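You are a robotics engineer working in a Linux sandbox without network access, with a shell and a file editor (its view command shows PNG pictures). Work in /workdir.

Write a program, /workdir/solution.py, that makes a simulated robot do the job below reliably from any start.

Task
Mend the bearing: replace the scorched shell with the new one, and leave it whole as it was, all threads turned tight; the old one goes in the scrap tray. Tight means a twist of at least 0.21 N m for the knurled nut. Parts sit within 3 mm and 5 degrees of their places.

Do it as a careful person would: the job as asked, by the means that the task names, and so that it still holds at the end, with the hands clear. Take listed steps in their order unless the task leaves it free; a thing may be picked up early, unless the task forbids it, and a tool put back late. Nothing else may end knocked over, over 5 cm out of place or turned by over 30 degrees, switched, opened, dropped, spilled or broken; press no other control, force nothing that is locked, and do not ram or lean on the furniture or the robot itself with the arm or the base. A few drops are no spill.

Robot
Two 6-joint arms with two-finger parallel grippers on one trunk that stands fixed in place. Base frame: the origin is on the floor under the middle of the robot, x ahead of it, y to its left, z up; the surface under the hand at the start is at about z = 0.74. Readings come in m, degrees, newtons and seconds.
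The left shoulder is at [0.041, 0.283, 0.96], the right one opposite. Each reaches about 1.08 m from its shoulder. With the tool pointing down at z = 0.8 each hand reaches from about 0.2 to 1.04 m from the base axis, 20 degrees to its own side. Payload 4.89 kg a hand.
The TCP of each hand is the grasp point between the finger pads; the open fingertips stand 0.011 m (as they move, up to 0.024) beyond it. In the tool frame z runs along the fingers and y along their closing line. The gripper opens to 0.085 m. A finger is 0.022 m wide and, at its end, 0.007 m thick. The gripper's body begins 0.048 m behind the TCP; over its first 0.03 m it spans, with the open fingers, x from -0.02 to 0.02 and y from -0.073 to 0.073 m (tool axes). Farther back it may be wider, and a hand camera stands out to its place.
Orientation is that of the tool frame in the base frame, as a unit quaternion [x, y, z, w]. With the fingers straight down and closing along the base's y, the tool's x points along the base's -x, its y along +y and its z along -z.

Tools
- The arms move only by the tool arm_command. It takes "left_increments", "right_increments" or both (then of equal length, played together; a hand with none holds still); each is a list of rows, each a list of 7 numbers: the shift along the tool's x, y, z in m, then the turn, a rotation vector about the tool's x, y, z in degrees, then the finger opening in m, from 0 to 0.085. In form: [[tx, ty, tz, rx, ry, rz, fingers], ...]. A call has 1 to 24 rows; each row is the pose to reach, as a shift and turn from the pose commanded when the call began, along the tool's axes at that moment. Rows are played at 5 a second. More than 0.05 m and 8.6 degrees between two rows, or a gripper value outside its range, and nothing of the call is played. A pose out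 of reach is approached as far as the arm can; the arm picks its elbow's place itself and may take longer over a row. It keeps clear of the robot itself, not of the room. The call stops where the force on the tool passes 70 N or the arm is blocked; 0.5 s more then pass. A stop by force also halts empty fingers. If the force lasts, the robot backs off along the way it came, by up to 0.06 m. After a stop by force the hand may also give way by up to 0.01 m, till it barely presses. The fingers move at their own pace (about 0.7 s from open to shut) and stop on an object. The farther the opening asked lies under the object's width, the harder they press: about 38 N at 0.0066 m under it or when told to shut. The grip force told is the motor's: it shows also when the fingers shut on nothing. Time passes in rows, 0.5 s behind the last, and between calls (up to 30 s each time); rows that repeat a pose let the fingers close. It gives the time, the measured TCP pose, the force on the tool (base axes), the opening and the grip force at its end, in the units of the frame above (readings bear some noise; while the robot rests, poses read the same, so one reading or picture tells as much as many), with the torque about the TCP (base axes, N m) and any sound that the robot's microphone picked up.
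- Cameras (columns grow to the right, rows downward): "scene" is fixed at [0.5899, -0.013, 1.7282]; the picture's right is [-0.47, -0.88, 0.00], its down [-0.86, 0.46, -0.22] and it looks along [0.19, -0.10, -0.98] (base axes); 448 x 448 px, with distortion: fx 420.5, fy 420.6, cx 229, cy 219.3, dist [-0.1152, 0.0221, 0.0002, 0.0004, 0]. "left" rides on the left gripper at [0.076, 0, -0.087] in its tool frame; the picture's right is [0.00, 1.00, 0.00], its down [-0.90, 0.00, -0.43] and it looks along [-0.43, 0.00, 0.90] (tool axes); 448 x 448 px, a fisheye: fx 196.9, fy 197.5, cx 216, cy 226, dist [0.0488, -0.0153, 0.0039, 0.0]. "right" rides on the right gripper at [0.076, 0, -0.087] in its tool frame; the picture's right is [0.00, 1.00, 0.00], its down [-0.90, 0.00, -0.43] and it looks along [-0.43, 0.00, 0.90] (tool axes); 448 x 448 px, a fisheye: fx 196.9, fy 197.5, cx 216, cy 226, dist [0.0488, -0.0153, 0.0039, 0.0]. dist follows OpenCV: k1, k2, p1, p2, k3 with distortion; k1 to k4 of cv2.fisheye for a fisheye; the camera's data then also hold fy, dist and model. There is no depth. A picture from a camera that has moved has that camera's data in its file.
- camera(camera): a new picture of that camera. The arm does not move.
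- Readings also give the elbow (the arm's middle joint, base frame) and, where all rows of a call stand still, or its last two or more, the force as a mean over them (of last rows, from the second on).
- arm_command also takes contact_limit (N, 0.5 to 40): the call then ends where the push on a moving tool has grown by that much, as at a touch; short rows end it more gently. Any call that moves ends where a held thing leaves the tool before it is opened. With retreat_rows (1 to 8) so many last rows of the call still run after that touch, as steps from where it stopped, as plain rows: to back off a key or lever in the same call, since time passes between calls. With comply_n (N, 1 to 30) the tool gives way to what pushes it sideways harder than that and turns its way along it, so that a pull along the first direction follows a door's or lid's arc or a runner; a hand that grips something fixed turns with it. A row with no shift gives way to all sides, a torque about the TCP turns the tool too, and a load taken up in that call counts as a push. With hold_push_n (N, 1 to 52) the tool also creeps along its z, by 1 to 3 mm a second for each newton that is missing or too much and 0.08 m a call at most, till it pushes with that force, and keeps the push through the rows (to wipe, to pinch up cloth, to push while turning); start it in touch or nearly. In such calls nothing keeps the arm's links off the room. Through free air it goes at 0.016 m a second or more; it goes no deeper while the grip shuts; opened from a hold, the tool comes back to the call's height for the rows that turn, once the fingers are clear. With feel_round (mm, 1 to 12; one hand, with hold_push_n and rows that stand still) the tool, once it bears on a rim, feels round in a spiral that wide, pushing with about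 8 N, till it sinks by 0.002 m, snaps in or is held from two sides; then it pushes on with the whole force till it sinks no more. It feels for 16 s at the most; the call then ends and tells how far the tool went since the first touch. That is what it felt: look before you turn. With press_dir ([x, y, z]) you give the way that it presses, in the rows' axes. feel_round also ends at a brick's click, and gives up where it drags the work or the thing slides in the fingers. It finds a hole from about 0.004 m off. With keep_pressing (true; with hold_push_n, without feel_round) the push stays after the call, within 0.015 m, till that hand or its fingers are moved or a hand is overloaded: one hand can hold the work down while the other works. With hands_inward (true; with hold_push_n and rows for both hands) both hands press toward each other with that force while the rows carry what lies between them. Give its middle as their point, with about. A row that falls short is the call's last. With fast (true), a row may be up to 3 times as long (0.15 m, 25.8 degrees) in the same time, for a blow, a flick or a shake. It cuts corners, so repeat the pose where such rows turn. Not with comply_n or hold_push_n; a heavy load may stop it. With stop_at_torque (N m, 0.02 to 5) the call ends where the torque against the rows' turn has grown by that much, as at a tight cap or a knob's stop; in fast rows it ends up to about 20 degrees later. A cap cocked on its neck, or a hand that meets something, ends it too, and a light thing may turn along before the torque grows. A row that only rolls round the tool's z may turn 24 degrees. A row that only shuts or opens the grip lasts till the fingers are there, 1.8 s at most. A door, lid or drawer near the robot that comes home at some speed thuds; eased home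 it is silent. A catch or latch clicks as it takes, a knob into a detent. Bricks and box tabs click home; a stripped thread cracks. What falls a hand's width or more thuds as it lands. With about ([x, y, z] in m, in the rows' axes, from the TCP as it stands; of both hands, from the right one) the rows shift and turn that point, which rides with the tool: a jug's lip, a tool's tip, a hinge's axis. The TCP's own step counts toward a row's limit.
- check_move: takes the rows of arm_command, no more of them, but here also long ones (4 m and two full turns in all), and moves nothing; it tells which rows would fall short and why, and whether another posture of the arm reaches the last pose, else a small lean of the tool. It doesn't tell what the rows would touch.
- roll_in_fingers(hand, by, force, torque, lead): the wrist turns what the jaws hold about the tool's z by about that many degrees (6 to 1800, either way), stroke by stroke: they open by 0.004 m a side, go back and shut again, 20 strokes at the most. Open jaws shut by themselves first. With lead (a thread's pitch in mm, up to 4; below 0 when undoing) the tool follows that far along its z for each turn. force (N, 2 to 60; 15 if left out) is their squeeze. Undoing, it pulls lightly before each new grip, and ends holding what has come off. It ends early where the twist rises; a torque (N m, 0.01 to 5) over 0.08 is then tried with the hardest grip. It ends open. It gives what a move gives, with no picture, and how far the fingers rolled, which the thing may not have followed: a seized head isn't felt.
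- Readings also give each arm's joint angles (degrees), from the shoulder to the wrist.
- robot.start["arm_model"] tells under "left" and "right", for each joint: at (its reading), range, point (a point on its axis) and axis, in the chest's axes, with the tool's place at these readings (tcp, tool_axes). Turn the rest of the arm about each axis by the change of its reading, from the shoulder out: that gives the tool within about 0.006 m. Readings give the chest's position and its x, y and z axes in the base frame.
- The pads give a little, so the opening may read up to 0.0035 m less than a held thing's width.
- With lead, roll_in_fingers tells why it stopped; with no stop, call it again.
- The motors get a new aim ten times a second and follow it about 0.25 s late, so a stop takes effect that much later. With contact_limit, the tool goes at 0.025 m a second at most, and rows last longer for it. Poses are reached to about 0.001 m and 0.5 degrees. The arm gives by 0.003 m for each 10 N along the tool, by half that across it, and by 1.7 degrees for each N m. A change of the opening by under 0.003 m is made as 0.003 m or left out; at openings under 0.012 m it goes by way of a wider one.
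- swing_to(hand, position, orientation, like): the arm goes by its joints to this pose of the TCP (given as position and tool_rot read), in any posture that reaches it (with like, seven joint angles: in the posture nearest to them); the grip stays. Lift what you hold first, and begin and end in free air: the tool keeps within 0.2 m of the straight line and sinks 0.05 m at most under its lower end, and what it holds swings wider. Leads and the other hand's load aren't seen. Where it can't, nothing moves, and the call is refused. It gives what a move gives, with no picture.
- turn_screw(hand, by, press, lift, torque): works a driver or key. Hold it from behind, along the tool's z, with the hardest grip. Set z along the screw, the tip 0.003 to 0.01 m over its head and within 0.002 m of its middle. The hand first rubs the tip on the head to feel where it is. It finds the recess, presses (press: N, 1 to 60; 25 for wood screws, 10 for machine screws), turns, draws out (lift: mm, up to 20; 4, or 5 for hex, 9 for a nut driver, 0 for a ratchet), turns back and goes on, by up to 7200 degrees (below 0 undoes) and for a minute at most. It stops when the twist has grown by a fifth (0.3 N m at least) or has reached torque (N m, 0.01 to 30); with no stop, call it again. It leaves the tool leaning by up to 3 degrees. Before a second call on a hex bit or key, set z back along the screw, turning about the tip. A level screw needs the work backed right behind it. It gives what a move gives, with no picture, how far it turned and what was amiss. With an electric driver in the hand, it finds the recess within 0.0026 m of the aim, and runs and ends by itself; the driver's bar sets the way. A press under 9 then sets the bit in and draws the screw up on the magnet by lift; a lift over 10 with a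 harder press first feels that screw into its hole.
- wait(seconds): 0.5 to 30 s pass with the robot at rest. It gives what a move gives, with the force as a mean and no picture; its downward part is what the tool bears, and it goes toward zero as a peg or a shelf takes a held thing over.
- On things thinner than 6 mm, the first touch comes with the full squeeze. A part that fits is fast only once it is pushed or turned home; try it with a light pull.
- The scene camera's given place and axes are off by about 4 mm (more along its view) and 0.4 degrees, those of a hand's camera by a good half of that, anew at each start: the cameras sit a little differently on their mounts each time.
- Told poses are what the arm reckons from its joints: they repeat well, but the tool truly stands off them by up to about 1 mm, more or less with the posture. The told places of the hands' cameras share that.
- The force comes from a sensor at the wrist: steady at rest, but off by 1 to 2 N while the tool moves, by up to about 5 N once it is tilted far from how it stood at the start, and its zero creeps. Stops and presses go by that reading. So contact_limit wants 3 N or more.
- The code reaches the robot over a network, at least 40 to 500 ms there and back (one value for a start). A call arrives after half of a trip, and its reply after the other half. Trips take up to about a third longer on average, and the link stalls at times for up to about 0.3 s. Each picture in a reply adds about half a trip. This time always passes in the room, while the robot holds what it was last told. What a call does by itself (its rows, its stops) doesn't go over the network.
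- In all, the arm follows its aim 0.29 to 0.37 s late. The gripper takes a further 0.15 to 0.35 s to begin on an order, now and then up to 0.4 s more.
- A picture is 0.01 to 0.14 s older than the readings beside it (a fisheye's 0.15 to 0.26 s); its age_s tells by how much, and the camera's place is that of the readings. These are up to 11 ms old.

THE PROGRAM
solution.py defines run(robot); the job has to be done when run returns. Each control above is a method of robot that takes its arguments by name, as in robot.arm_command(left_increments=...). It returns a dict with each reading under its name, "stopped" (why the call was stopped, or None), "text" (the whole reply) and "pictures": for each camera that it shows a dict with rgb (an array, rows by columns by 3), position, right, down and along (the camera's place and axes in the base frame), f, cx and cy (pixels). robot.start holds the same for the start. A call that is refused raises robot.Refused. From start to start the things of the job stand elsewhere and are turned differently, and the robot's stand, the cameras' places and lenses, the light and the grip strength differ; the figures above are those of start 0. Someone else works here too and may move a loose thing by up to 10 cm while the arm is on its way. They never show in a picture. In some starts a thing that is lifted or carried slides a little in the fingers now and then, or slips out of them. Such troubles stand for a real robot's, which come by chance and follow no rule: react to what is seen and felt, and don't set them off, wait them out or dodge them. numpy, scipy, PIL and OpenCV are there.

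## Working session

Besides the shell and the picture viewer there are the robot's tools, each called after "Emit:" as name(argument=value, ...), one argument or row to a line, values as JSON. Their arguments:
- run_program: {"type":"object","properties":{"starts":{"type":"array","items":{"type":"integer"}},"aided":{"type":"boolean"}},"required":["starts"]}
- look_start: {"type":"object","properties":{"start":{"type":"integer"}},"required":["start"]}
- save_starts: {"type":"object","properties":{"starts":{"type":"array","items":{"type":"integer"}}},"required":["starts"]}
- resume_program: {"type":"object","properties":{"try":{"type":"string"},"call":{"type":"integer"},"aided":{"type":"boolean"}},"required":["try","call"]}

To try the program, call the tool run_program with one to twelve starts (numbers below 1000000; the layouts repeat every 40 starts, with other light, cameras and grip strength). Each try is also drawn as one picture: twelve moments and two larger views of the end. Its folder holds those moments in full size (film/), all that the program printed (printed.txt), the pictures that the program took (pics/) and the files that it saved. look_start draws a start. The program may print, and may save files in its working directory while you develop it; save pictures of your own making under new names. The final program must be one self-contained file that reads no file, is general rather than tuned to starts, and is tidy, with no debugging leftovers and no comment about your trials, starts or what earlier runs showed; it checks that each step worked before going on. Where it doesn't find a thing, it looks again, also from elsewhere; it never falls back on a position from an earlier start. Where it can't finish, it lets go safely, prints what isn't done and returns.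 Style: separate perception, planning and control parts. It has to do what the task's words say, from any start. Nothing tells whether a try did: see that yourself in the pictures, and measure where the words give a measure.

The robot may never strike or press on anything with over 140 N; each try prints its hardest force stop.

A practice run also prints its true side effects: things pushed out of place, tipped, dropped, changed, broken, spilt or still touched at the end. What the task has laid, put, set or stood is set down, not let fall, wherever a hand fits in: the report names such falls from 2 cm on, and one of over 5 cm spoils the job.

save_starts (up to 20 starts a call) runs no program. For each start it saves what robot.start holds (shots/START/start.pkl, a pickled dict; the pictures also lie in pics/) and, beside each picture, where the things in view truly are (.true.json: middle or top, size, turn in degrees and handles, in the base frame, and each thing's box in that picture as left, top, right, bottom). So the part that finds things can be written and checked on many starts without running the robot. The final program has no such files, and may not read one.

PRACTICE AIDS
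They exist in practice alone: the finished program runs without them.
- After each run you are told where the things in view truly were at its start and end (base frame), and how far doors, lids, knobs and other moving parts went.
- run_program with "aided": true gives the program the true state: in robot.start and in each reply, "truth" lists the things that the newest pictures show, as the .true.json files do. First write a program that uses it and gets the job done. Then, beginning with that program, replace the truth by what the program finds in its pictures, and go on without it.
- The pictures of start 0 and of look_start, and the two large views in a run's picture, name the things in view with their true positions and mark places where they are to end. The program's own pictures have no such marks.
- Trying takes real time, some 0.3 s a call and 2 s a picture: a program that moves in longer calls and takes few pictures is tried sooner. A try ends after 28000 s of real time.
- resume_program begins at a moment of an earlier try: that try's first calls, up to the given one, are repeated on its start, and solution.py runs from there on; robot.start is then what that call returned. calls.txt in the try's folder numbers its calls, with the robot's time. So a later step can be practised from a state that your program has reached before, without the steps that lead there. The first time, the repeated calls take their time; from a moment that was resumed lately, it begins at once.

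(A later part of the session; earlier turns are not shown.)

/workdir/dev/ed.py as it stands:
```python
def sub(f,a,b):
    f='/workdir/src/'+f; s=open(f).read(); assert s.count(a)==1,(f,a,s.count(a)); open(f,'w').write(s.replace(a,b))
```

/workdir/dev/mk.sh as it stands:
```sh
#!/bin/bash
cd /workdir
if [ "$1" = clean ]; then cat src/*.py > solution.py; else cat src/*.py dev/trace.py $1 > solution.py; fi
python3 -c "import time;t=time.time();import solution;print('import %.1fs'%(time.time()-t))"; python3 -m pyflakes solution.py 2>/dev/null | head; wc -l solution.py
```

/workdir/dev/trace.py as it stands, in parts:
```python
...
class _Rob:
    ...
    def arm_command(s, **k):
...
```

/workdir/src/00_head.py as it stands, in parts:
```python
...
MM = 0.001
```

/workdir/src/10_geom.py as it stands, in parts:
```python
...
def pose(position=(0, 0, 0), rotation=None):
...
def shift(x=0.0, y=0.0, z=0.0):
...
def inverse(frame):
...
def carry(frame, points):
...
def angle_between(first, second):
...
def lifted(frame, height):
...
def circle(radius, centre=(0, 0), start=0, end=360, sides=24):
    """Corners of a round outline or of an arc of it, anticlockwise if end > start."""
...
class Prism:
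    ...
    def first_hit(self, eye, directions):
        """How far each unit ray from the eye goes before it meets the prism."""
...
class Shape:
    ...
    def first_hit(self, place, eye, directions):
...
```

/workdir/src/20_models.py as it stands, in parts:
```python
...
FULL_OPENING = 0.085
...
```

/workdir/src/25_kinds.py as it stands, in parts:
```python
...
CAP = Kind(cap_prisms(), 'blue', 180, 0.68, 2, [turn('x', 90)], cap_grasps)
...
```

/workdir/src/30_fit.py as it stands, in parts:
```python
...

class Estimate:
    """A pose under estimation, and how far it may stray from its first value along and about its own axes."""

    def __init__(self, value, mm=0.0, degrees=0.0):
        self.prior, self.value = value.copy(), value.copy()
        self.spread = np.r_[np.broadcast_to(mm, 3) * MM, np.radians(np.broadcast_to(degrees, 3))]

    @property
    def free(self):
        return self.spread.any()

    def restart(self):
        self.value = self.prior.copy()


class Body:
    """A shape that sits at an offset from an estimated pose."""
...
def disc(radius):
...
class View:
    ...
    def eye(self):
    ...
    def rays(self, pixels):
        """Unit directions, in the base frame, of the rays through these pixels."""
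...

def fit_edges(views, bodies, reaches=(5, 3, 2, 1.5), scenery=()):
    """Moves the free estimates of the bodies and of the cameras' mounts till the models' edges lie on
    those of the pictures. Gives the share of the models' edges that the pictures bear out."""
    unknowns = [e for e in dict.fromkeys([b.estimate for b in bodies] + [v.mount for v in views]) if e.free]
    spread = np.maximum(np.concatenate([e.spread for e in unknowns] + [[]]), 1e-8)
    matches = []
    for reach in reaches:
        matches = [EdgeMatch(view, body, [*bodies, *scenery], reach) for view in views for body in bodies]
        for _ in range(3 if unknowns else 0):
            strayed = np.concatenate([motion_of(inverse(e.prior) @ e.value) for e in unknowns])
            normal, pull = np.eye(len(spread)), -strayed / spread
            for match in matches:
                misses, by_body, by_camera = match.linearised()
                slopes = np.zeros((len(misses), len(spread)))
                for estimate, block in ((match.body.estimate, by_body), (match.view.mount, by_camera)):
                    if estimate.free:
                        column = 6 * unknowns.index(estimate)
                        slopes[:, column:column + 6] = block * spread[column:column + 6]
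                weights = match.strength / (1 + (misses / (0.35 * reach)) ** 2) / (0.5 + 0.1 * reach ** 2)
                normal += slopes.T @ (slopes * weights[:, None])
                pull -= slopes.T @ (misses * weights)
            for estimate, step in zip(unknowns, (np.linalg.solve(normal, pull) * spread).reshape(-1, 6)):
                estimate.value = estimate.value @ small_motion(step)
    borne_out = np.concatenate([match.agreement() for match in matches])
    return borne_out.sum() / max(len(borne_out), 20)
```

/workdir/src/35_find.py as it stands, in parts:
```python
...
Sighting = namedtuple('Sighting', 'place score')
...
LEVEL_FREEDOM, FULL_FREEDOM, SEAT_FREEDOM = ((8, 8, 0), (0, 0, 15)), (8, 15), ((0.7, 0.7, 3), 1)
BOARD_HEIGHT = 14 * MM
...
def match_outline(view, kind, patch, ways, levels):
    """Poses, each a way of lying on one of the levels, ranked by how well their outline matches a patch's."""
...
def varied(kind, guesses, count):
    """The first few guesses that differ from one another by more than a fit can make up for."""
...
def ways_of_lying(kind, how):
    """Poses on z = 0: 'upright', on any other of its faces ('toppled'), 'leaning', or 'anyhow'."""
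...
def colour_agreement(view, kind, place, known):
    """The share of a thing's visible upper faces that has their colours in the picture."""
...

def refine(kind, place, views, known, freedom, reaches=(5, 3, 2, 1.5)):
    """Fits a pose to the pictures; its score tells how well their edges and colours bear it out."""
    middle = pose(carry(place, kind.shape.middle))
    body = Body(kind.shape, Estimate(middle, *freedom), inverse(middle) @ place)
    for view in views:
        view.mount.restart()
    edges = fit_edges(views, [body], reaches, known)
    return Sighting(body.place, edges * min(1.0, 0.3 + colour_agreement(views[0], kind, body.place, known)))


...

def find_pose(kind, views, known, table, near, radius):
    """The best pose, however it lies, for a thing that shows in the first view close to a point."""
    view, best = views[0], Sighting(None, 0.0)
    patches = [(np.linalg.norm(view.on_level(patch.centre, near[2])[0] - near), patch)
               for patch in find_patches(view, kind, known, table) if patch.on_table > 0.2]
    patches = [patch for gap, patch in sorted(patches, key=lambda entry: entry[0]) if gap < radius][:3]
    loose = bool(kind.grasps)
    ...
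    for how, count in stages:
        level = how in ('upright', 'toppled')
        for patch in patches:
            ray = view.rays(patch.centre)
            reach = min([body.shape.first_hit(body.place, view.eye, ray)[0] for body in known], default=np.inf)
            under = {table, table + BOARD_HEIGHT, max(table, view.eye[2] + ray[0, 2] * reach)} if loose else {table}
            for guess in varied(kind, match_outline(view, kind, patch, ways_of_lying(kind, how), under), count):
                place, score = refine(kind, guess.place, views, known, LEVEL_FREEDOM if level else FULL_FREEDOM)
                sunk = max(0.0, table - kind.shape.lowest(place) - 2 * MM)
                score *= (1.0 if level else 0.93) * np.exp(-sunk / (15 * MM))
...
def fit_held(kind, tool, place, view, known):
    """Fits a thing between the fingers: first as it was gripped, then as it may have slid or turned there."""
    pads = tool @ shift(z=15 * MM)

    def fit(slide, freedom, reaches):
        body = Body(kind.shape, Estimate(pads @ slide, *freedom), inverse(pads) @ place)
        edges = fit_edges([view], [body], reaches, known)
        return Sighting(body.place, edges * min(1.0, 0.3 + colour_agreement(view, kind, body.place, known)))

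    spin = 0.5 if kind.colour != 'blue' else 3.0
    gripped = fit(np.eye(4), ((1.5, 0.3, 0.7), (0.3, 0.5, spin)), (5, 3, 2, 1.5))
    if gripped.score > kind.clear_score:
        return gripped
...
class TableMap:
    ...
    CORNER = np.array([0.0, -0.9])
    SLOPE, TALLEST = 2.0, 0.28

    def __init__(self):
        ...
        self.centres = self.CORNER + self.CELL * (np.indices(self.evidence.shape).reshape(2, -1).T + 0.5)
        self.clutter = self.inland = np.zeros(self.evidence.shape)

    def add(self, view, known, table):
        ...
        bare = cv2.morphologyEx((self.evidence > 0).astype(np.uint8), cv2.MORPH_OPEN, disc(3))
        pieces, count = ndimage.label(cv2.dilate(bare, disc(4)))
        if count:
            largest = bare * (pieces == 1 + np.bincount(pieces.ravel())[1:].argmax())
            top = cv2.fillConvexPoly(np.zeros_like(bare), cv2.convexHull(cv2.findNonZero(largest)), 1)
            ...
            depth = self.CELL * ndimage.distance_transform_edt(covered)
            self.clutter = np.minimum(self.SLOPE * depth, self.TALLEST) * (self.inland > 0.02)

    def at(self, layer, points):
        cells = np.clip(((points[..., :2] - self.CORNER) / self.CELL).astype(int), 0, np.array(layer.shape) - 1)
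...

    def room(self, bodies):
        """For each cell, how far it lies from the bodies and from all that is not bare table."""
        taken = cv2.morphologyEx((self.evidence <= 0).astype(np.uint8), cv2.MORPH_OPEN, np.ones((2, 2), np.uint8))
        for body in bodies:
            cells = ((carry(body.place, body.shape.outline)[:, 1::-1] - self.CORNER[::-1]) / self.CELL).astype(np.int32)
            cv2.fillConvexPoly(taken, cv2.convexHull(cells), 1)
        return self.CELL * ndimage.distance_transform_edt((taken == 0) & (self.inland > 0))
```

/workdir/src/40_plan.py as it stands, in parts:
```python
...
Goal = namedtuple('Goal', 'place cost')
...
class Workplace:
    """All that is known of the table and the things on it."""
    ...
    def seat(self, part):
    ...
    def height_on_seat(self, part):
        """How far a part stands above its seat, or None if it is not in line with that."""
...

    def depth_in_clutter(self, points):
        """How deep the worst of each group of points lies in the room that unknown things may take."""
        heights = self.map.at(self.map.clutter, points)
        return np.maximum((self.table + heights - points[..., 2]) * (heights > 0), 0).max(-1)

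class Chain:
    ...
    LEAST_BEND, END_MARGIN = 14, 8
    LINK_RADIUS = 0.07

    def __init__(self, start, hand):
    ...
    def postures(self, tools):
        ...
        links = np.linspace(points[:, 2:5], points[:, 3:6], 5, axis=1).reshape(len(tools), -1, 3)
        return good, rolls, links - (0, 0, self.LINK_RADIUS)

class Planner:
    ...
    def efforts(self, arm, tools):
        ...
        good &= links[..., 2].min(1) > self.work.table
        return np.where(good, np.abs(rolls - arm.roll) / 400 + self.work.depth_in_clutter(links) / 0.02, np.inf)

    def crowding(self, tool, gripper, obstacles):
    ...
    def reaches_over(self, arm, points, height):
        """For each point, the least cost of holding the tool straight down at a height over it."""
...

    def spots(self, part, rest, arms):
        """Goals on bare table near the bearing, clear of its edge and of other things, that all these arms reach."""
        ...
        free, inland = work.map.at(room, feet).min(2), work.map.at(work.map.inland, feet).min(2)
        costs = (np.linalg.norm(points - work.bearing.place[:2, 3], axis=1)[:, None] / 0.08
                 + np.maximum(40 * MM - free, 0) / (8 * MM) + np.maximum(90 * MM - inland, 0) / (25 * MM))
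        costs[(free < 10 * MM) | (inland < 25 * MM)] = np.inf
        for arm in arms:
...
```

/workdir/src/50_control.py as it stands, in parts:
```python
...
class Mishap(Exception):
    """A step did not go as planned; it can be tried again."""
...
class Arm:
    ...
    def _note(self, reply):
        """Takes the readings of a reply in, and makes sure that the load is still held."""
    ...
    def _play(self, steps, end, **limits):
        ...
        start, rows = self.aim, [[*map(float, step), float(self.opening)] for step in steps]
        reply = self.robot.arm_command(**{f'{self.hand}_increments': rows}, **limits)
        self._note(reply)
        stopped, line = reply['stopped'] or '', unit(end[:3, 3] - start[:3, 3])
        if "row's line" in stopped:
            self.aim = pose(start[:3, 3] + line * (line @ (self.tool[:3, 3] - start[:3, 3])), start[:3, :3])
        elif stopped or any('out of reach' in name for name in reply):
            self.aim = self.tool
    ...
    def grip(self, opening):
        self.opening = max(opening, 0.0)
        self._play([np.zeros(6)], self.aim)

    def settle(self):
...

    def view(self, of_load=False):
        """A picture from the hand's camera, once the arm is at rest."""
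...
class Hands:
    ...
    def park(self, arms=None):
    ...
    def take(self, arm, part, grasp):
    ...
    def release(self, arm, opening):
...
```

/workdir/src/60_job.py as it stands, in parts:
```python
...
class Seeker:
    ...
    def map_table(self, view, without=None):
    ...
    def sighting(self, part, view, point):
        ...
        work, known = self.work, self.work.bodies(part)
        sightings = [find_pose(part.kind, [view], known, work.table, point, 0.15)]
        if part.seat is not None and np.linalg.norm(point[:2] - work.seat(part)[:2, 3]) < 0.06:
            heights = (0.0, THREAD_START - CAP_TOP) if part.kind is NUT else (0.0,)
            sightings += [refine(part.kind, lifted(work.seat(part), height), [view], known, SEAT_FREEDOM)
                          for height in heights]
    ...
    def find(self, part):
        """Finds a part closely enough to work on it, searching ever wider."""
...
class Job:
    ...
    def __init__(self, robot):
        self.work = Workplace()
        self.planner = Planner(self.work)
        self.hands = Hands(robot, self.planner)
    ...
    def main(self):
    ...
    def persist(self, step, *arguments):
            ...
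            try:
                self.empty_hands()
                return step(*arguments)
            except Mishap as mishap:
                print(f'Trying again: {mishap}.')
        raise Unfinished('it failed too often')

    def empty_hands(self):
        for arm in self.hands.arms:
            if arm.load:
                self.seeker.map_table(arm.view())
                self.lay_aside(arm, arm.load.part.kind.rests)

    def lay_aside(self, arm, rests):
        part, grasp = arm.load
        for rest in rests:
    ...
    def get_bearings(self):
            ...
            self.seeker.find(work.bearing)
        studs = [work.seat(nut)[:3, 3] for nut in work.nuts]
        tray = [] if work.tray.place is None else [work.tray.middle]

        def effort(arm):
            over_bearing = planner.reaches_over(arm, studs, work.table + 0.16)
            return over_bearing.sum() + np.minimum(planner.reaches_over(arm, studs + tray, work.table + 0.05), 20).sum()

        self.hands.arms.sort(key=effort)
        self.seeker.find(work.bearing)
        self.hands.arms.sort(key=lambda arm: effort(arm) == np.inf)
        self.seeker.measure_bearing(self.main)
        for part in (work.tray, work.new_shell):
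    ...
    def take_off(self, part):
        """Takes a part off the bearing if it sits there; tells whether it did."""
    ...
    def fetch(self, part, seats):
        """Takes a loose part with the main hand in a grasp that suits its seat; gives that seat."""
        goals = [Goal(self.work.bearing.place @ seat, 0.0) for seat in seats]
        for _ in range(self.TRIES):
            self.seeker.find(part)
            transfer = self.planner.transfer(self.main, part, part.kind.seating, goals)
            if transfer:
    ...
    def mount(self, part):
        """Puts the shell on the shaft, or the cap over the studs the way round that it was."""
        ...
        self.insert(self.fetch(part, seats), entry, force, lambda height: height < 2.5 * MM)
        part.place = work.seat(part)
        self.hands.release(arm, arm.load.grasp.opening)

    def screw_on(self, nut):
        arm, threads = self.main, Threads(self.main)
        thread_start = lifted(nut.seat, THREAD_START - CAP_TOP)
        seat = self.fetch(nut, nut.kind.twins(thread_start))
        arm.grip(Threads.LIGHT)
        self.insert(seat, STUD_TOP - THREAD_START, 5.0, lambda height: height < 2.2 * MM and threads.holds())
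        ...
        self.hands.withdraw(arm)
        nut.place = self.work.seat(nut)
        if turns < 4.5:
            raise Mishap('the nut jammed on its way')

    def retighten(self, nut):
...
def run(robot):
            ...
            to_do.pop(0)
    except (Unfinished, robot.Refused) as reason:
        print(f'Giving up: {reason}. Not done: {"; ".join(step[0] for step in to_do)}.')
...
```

View /workdir/view/a.png

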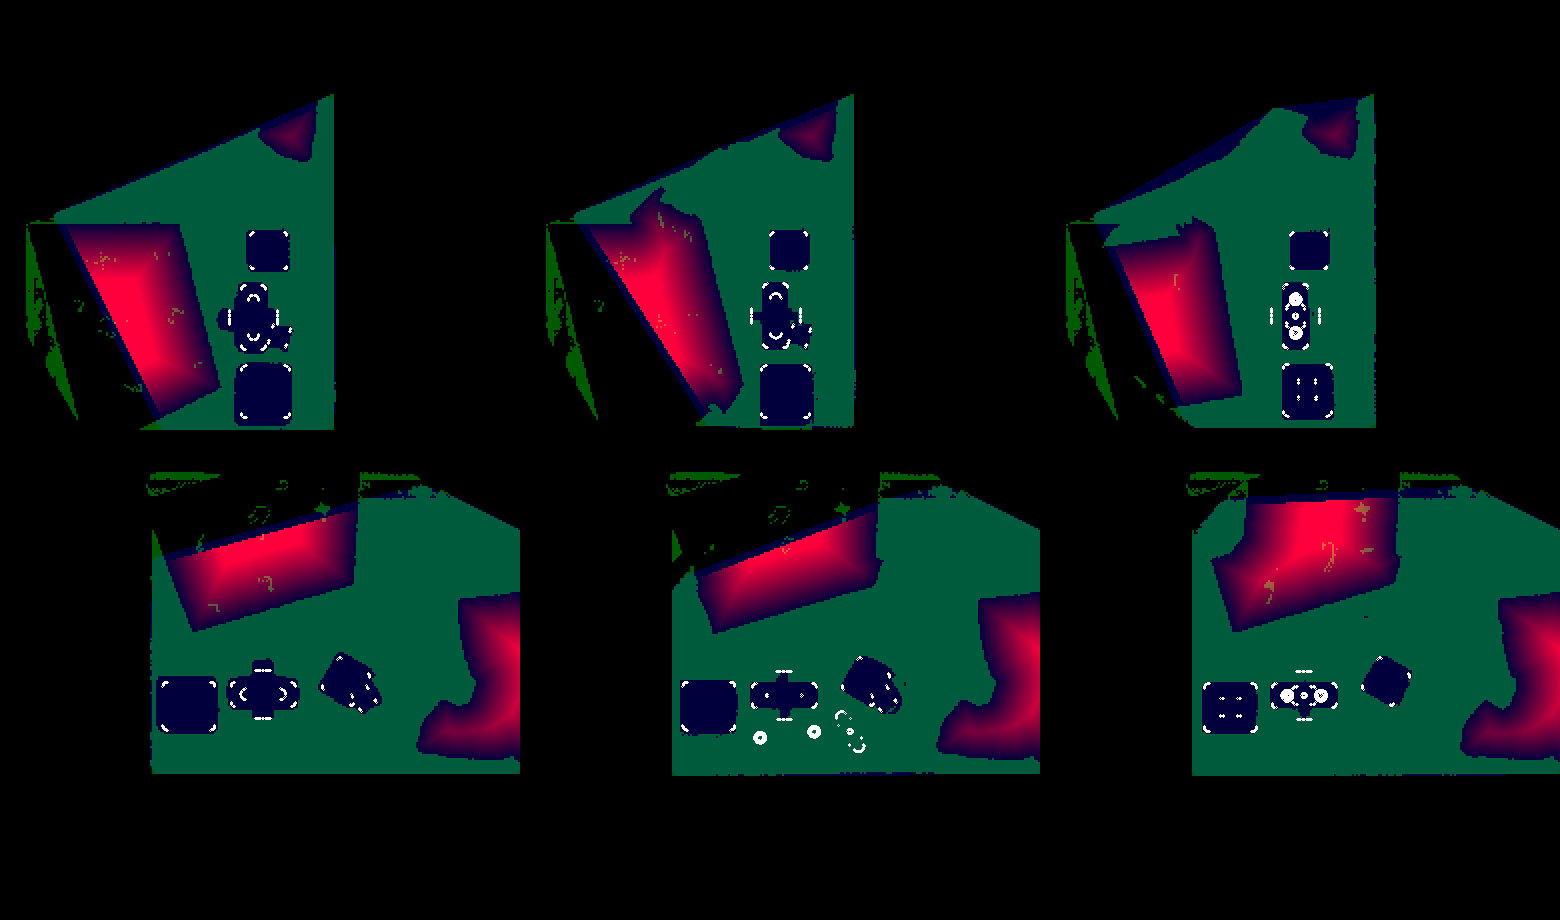

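```bash
cd /workdir && cp -r src src_v1 && python3 - <<'E'
exec(open('dev/ed.py').read())
# map: clutter within an arm's reach of a cell
sub('35_find.py',"""    SLOPE, TALLEST = 2.0, 0.28
""","""    SLOPE, TALLEST, NEARBY = 2.0, 0.28, 0.08
""")
sub('35_find.py',"self.clutter = self.inland = np.zeros(self.evidence.shape)","self.clutter = self.clutter_nearby = self.inland = np.zeros(self.evidence.shape)")
sub('35_find.py',"""            self.clutter = np.minimum(self.SLOPE * depth, self.TALLEST) * (self.inland > 0.02)
""","""            self.clutter = np.minimum(self.SLOPE * depth, self.TALLEST) * (self.inland > 0.02)
            self.clutter_nearby = cv2.dilate(self.clutter.astype(np.float32), disc(self.NEARBY / self.CELL))
""")
sub('35_find.py',"""            ray = view.rays(patch.centre)
            reach = min([body.shape.first_hit(body.place, view.eye, ray)[0] for body in known], default=np.inf)
            under = {table, table + BOARD_HEIGHT, max(table, view.eye[2] + ray[0, 2] * reach)} if loose else {table}
            for guess in varied(kind, match_outline(view, kind, patch, ways_of_lying(kind, how), under), count):
                place, score = refine(kind, guess.place, views, known, LEVEL_FREEDOM if level else FULL_FREEDOM)
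""","""            under = levels_under(view, patch, known, table) if loose else [table]
            for guess in varied(kind, match_outline(view, kind, patch, ways_of_lying(kind, how), under), count):
                place, score = refine(kind, guess.place, view, known, LEVEL_FREEDOM if level else FULL_FREEDOM,
                                      FINE_REACHES if loose else (9, 7, *FINE_REACHES))
""")
sub('35_find.py',"""def find_pose(kind, views, known, table, near, radius):
    \"\"\"The best pose, however it lies, for a thing that shows in the first view close to a point.\"\"\"
    view, best = views[0], Sighting(None, 0.0)
""","""def levels_under(view, patch, known, table):
    \"\"\"The heights on which a loose thing that shows as this patch may lie.\"\"\"
    ray = view.rays(patch.centre)
    reach = min([body.shape.first_hit(body.place, view.eye, ray)[0] for body in known], default=np.inf)
    behind = max(table, view.eye[2] + ray[0, 2] * reach)
    return [behind] + [level for level in (table, table + BOARD_HEIGHT) if abs(level - behind) > 6 * MM]


def find_pose(kind, view, known, table, near, radius):
    \"\"\"The best pose, however it lies, for a thing that shows close to a point.\"\"\"
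    best = Sighting(None, 0.0)
""")
sub('35_find.py',"""def refine(kind, place, views, known, freedom, reaches=(5, 3, 2, 1.5)):
    \"\"\"Fits a pose to the pictures; its score tells how well their edges and colours bear it out.\"\"\"
    middle = pose(carry(place, kind.shape.middle))
    body = Body(kind.shape, Estimate(middle, *freedom), inverse(middle) @ place)
    for view in views:
        view.mount.restart()
    edges = fit_edges(views, [body], reaches, known)
    return Sighting(body.place, edges * min(1.0, 0.3 + colour_agreement(views[0], kind, body.place, known)))
""","""def refine(kind, place, view, known, freedom, reaches=FINE_REACHES, pivot=None):
    \"\"\"Fits a pose to a picture, with this freedom along and about the axes of a pivot (else of its middle).
    The score tells how well the picture's edges and colours bear the pose out.\"\"\"
    pivot = pose(carry(place, kind.shape.middle)) if pivot is None else pivot
    body = Body(kind.shape, Estimate(pivot, *freedom), inverse(pivot) @ place)
    view.mount.restart()
    edges = fit_edges([view], [body], reaches, known)
    return Sighting(body.place, edges * min(1.0, 0.3 + colour_agreement(view, kind, body.place, known)))
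""")
sub('35_find.py',"""    pads = tool @ shift(z=15 * MM)

    def fit(slide, freedom, reaches):
        body = Body(kind.shape, Estimate(pads @ slide, *freedom), inverse(pads) @ place)
        edges = fit_edges([view], [body], reaches, known)
        return Sighting(body.place, edges * min(1.0, 0.3 + colour_agreement(view, kind, body.place, known)))

    spin = 0.5 if kind.colour != 'blue' else 3.0
    gripped = fit(np.eye(4), ((1.5, 0.3, 0.7), (0.3, 0.5, spin)), (5, 3, 2, 1.5))
""","""    pads = tool @ shift(z=15 * MM)

    def fit(slide, freedom, reaches):
        return refine(kind, pads @ slide @ inverse(pads) @ place, view, known, freedom, reaches, pads @ slide)

    spin = 3.0 if kind is CAP else 0.5
    gripped = fit(np.eye(4), ((1.5, 0.3, 0.7), (0.3, 0.5, spin)), FINE_REACHES)
""")
sub('30_fit.py',"def fit_edges(views, bodies, reaches=(5, 3, 2, 1.5), scenery=()):","def fit_edges(views, bodies, reaches=FINE_REACHES, scenery=()):")
sub('30_fit.py',"""class Estimate:
""","""FINE_REACHES = (5, 3, 2, 1.5)


class Estimate:
""")
sub('40_plan.py',"""    def depth_in_clutter(self, points):
        \"\"\"How deep the worst of each group of points lies in the room that unknown things may take.\"\"\"
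        heights = self.map.at(self.map.clutter, points)
""","""    def depth_in_clutter(self, points, thick=False):
        \"\"\"How deep the worst of each group of points lies in the room that unknown things may take.
        Thick points stand for an arm's links, and need room to their sides too.\"\"\"
        heights = self.map.at(self.map.clutter_nearby if thick else self.map.clutter, points)
""")
sub('40_plan.py',"    LINK_RADIUS = 0.07\n","    LINK_ROOM = 0.09\n")
sub('40_plan.py',"links - (0, 0, self.LINK_RADIUS)","links - (0, 0, self.LINK_ROOM)")
sub('40_plan.py',"""        return np.where(good, np.abs(rolls - arm.roll) / 400 + self.work.depth_in_clutter(links) / 0.02, np.inf)
""","""        costs = np.abs(rolls - arm.roll) / 400 + self.work.depth_in_clutter(links, thick=True) / 0.02
        return np.where(good, costs, np.inf)
""")
sub('40_plan.py',"""        costs = (np.linalg.norm(points - work.bearing.place[:2, 3], axis=1)[:, None] / 0.08
                 + np.maximum""","""        costs = (np.linalg.norm(points - work.bearing.place[:2, 3], axis=1)[:, None] / 0.08
                 + work.map.at(work.map.clutter_nearby, feet).max(2) / 0.06
                 + np.maximum""")
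sub('40_plan.py',"""    def spots(self, part, rest, arms):""","""    def fitness_cost(self, arm):
        \"\"\"How ill an arm suits the work: it has to reach the studs, and should reach the tray and the table round.\"\"\"
        work = self.work
        studs = [work.seat(nut)[:3, 3] for nut in work.nuts]
        tray = [] if work.tray.place is None else [work.tray.middle]
        around = circle(0.12, work.bearing.place[:2, 3], sides=8)
        return (self.reaches_over(arm, studs, work.table + 0.16).sum()
                + np.minimum(self.reaches_over(arm, studs + tray, work.table + 0.07), 20).sum()
                + np.minimum(self.reaches_over(arm, around, work.table + 0.07), 5).mean())

    def spots(self, part, rest, arms):""")
sub('60_job.py',"""        studs = [work.seat(nut)[:3, 3] for nut in work.nuts]
        tray = [] if work.tray.place is None else [work.tray.middle]

        def effort(arm):
            over_bearing = planner.reaches_over(arm, studs, work.table + 0.16)
            return over_bearing.sum() + np.minimum(planner.reaches_over(arm, studs + tray, work.table + 0.05), 20).sum()

        self.hands.arms.sort(key=effort)
        self.seeker.find(work.bearing)
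        self.hands.arms.sort(key=lambda arm: effort(arm) == np.inf)
""","""        self.hands.arms.sort(key=planner.fitness_cost)
        self.seeker.find(work.bearing)
        self.hands.arms.sort(key=lambda arm: planner.fitness_cost(arm) == np.inf)
""")
sub('60_job.py',"sightings = [find_pose(part.kind, [view], known, work.table, point, 0.15)]","sightings = [find_pose(part.kind, view, known, work.table, point, 0.15)]")
sub('60_job.py',"lifted(work.seat(part), height), [view], known, SEAT_FREEDOM)","lifted(work.seat(part), height), view, known, SEAT_FREEDOM)")
sub('60_job.py',"""        for arm in self.hands.arms:
            if arm.load:
                self.seeker.map_table(arm.view())
                self.lay_aside(arm, arm.load.part.kind.rests)
""","""        for arm in self.hands.arms:
            if arm.load:
                self.seeker.map_table(arm.view())
                self.lay_aside(arm, arm.load.part.kind.rests)
            elif arm.squeezes():
                self.hands.release(arm, arm.width + 8 * MM)
""")
sub('50_control.py',"""    def view(self, of_load=False):""","""    def squeezes(self):
        \"\"\"Whether the fingers, once at rest, press on something.\"\"\"
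        if self.width > self.opening + 2 * MM:
            self.settle()
        return self.width > self.opening + 2 * MM

    def view(self, of_load=False):""")
sub('50_control.py',"        self.opening = max(opening, 0.0)\n","        self.opening = float(np.clip(opening, 0.0, FULL_OPENING))\n")
sub('60_job.py',"""        \"\"\"Takes a loose part with the main hand in a grasp that suits its seat; gives that seat.\"\"\"
        goals = [Goal(self.work.bearing.place @ seat, 0.0) for seat in seats]
        for _ in range(self.TRIES):
            self.seeker.find(part)
""","""        \"\"\"Takes a part with the main hand in a grasp that suits one of its seats; gives that seat.\"\"\"
        goals = [Goal(self.work.bearing.place @ seat, 0.0) for seat in seats]
        for _ in range(self.TRIES):
            self.seeker.find(part)
            if self.take_off(part):
                return min(seats, key=lambda seat: angle_between(self.work.bearing.place @ seat, self.main.load_place))
""")
sub('60_job.py',"""        part.place = work.seat(part)
        self.hands.release(arm, arm.load.grasp.opening)
""","""        part.place = work.seat(part)
        self.hands.release(arm, arm.load.grasp.opening)
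        self.seeker.find(part)
        height = work.height_on_seat(part)
        if height is None or height > 5 * MM:
            raise Mishap(f'the {part.name} does not show on its seat')
        part.place = work.seat(part)
""")
sub('60_job.py',"""        nut.place = self.work.seat(nut)
        if turns < 4.5:
            raise Mishap('the nut jammed on its way')
""","""        if turns < 5.2:
            raise Mishap('the nut jammed on its way')
        nut.place = self.work.seat(nut)
""")
sub('60_job.py',"""            try:
                self.empty_hands()
                return self.hands.park()
            except (Mishap, Unfinished) as trouble:
                print(f'While clearing away: {trouble}.')
""","""            try:
                self.empty_hands()
                return self.hands.park()
            except (Mishap, Unfinished, self.refusal) as trouble:
                print(f'While clearing away: {trouble}.')
""")
sub('60_job.py',"""        self.work = Workplace()
        self.planner""","""        self.refusal = robot.Refused
        self.work = Workplace()
        self.planner""")
E
sed -i 's/print(s,\[(a.hand,.*$/print(s,[(a.hand,round(pl.fitness_cost(a),2)) for a in job.hands.arms])/' dev/p1.py; python3 dev/p1.py 2 28 0 3 30 25
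```

```text
Traceback (most recent call last):
  File "/workdir/dev/p1.py", line 8, in <module>
    job=Job(r);
  File "/workdir/src/60_job.py", line 148, in __init__
    self.refusal = robot.Refused
                   ^^^^^^^^^^^^^
AttributeError: 'R' object has no attribute 'Refused'
```

View /workdir/view/a.png

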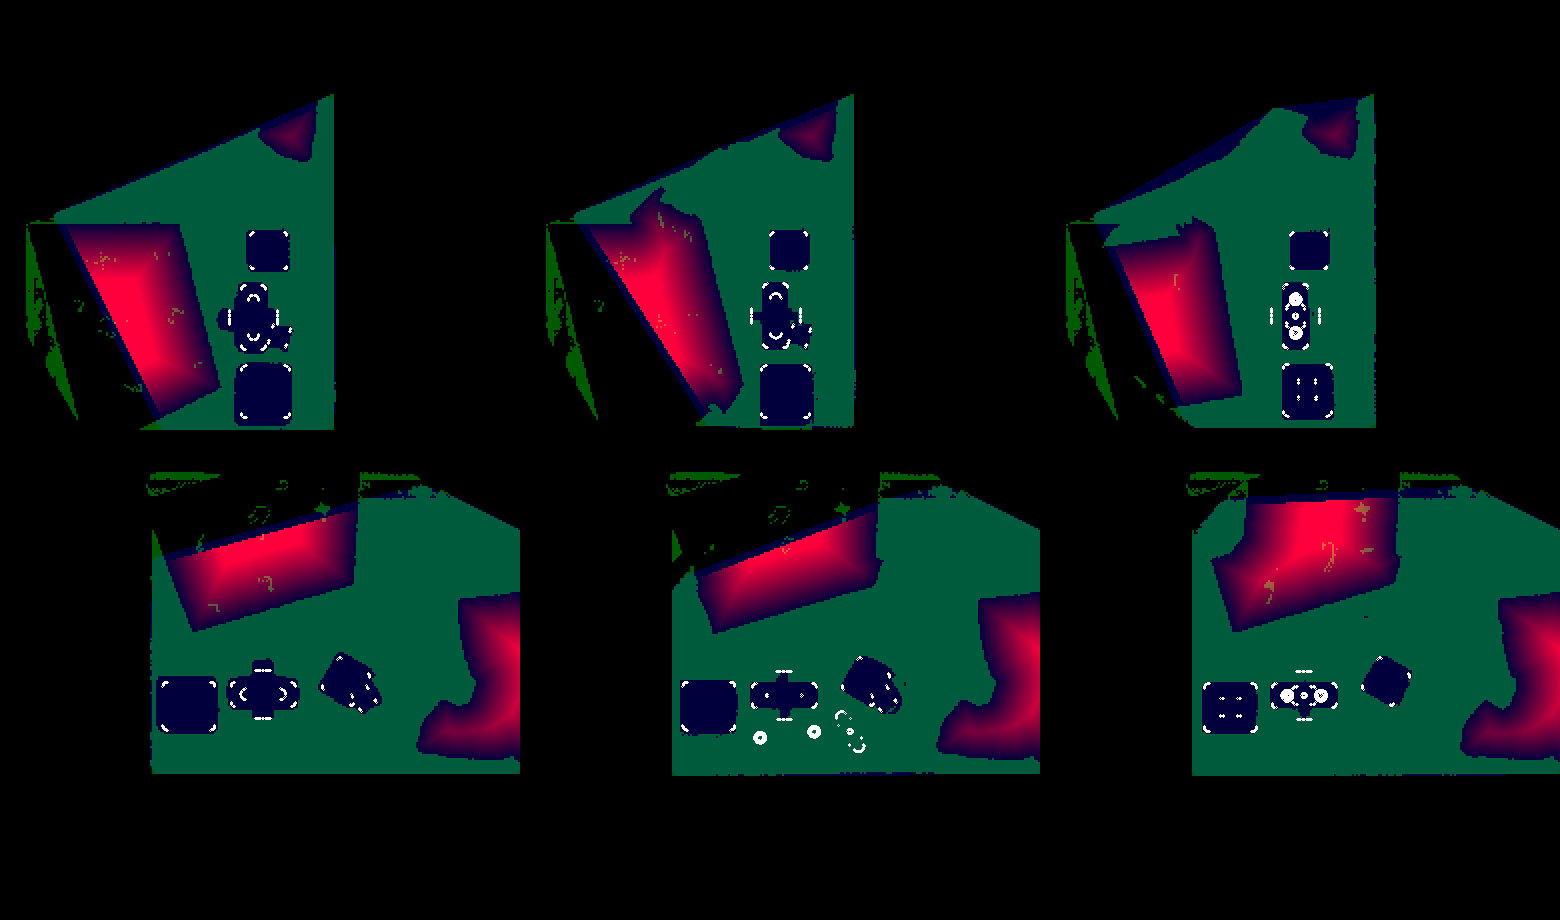

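```bash
cd /workdir && python3 - <<'E'
exec(open('dev/ed.py').read())
sub('60_job.py',"        self.refusal = robot.Refused\n","")
sub('60_job.py',"(Mishap, Unfinished, self.refusal)","(Mishap, Unfinished)")
sub('50_control.py',"""        reply = self.robot.arm_command(**{f'{self.hand}_increments': rows}, **limits)
        self._note(reply)
""","""        try:
            reply = self.robot.arm_command(**{f'{self.hand}_increments': rows}, **limits)
        except self.robot.Refused as refusal:
            raise Mishap(f'a move was refused ({refusal})') from refusal
        self._note(reply)
""")
sub('60_job.py',"except (Unfinished, robot.Refused) as reason:","except Unfinished as reason:")
E
python3 dev/p1.py 2 28 0 3 30 25
```

```text
2 [('left', np.float64(3.53)), ('right', np.float64(0.69))]
   first nut 1440 [ 0.666 -0.089] 0.4
   cap 80 [ 0.666 -0.119] 0.3
28 [('left', np.float64(0.29)), ('right', np.float64(0.4))]
   first nut 1440 [ 0.714 -0.055] 0.4
   cap 116 [ 0.729 -0.055] 0.3
0 [('left', np.float64(2.02)), ('right', np.float64(22.1))]
   first nut 1440 [ 0.724 -0.098] 0.4
   cap 104 [ 0.724 -0.143] 0.4
3 [('left', np.float64(1.59)), ('right', np.float64(inf))]
   first nut 1440 [0.71  0.157] 0.6
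   cap 80 [0.695 0.097] 0.5
30 [('left', np.float64(1.57)), ('right', np.float64(inf))]
   first nut 1440 [0.701 0.05 ] 0.7
   cap 116 [ 0.731 -0.025] 0.6
25 [('left', np.float64(1.43)), ('right', np.float64(inf))]
   first nut 1440 [0.708 0.103] 0.3
   cap 80 [0.693 0.043] 0.3
```

View /workdir/view/a.png

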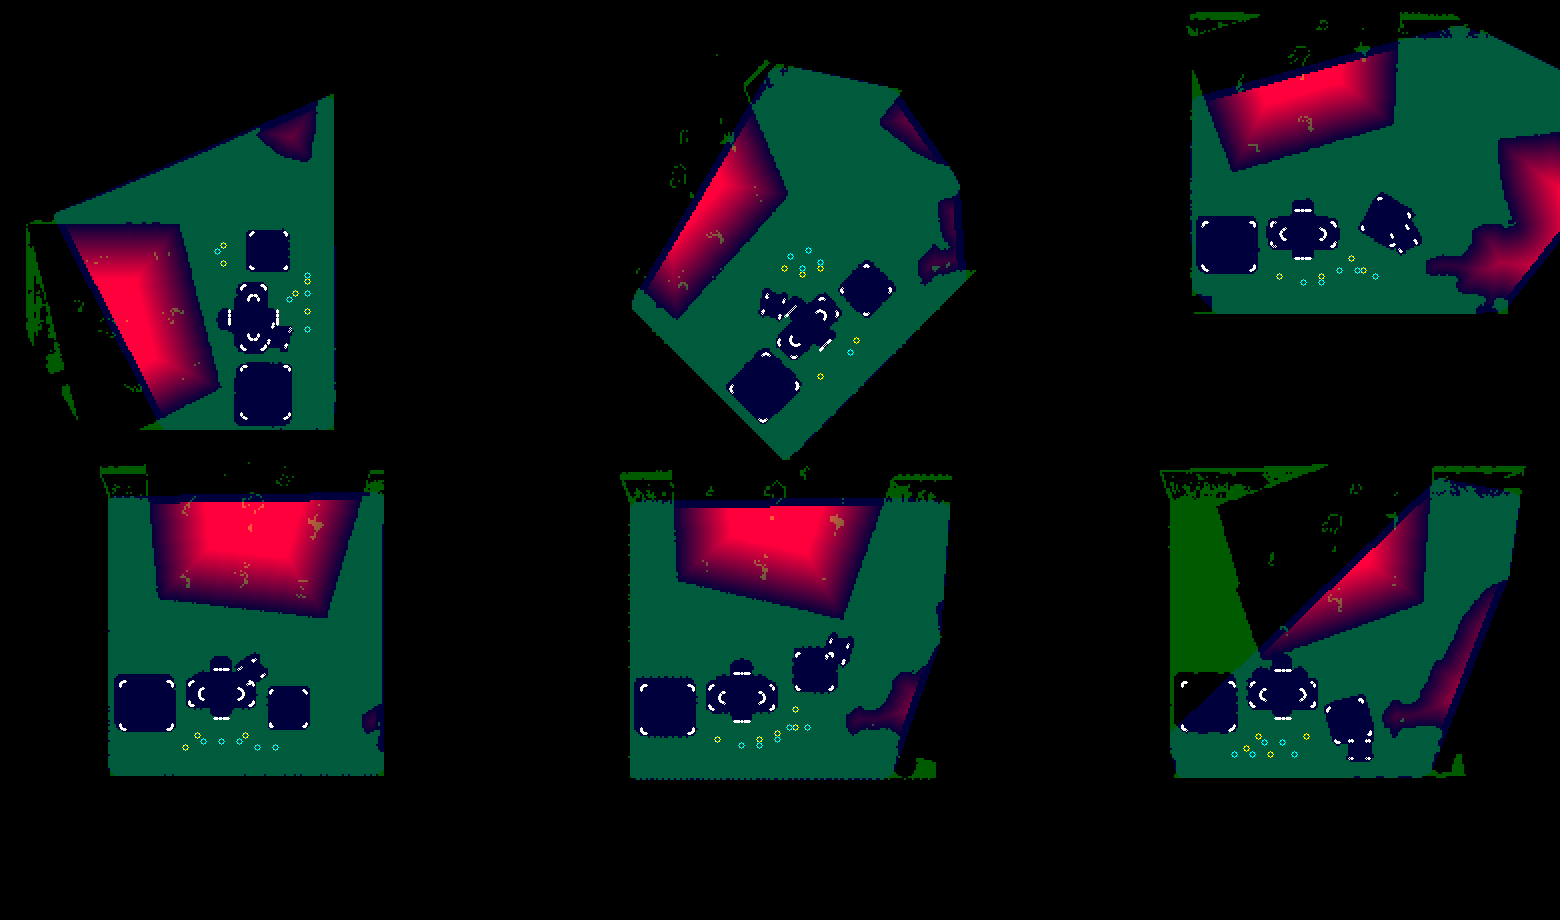

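```bash
cd /workdir && python3 - <<'E'
exec(open('dev/ed.py').read())
sub('35_find.py',"pieces, count = ndimage.label(cv2.dilate(bare, disc(4)))\n        if count:\n","pieces = ndimage.label(cv2.dilate(bare | self.footprints(known), disc(4)))[0] * bare\n        if pieces.any():\n")
sub('35_find.py',"""        for body in bodies:
            cells = ((carry(body.place, body.shape.outline)[:, 1::-1] - self.CORNER[::-1]) / self.CELL).astype(np.int32)
            cv2.fillConvexPoly(taken, cv2.convexHull(cells), 1)
        return self.CELL * ndimage.distance_transform_edt((taken == 0) & (self.inland > 0))""",
"""        return self.CELL * ndimage.distance_transform_edt(((taken | self.footprints(bodies)) == 0) & (self.inland > 0))""")
sub('35_find.py',"""    def room(self, bodies):""","""    def footprints(self, bodies):
        mask = np.zeros(self.evidence.shape, np.uint8)
        for body in bodies:
            cells = (carry(body.place, body.shape.hull)[:, 1::-1] - self.CORNER[::-1]) / self.CELL
            cv2.fillConvexPoly(mask, cv2.convexHull(cells.astype(np.int32)), 1)
        return mask

    def room(self, bodies):""")
E
python3 dev/p1.py 25 29 36 38 27 12 | grep -v "^ " && dev/mk.sh
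```

```text
25 [('left', np.float64(1.43)), ('right', np.float64(inf))]
29 [('left', np.float64(1.48)), ('right', np.float64(inf))]
36 [('left', np.float64(1.42)), ('right', np.float64(inf))]
38 [('left', np.float64(1.41)), ('right', np.float64(21.99))]
27 [('left', np.float64(1.47)), ('right', np.float64(inf))]
12 [('left', np.float64(2.08)), ('right', np.float64(21.94))]
import 3.0s
1912 solution.py
```

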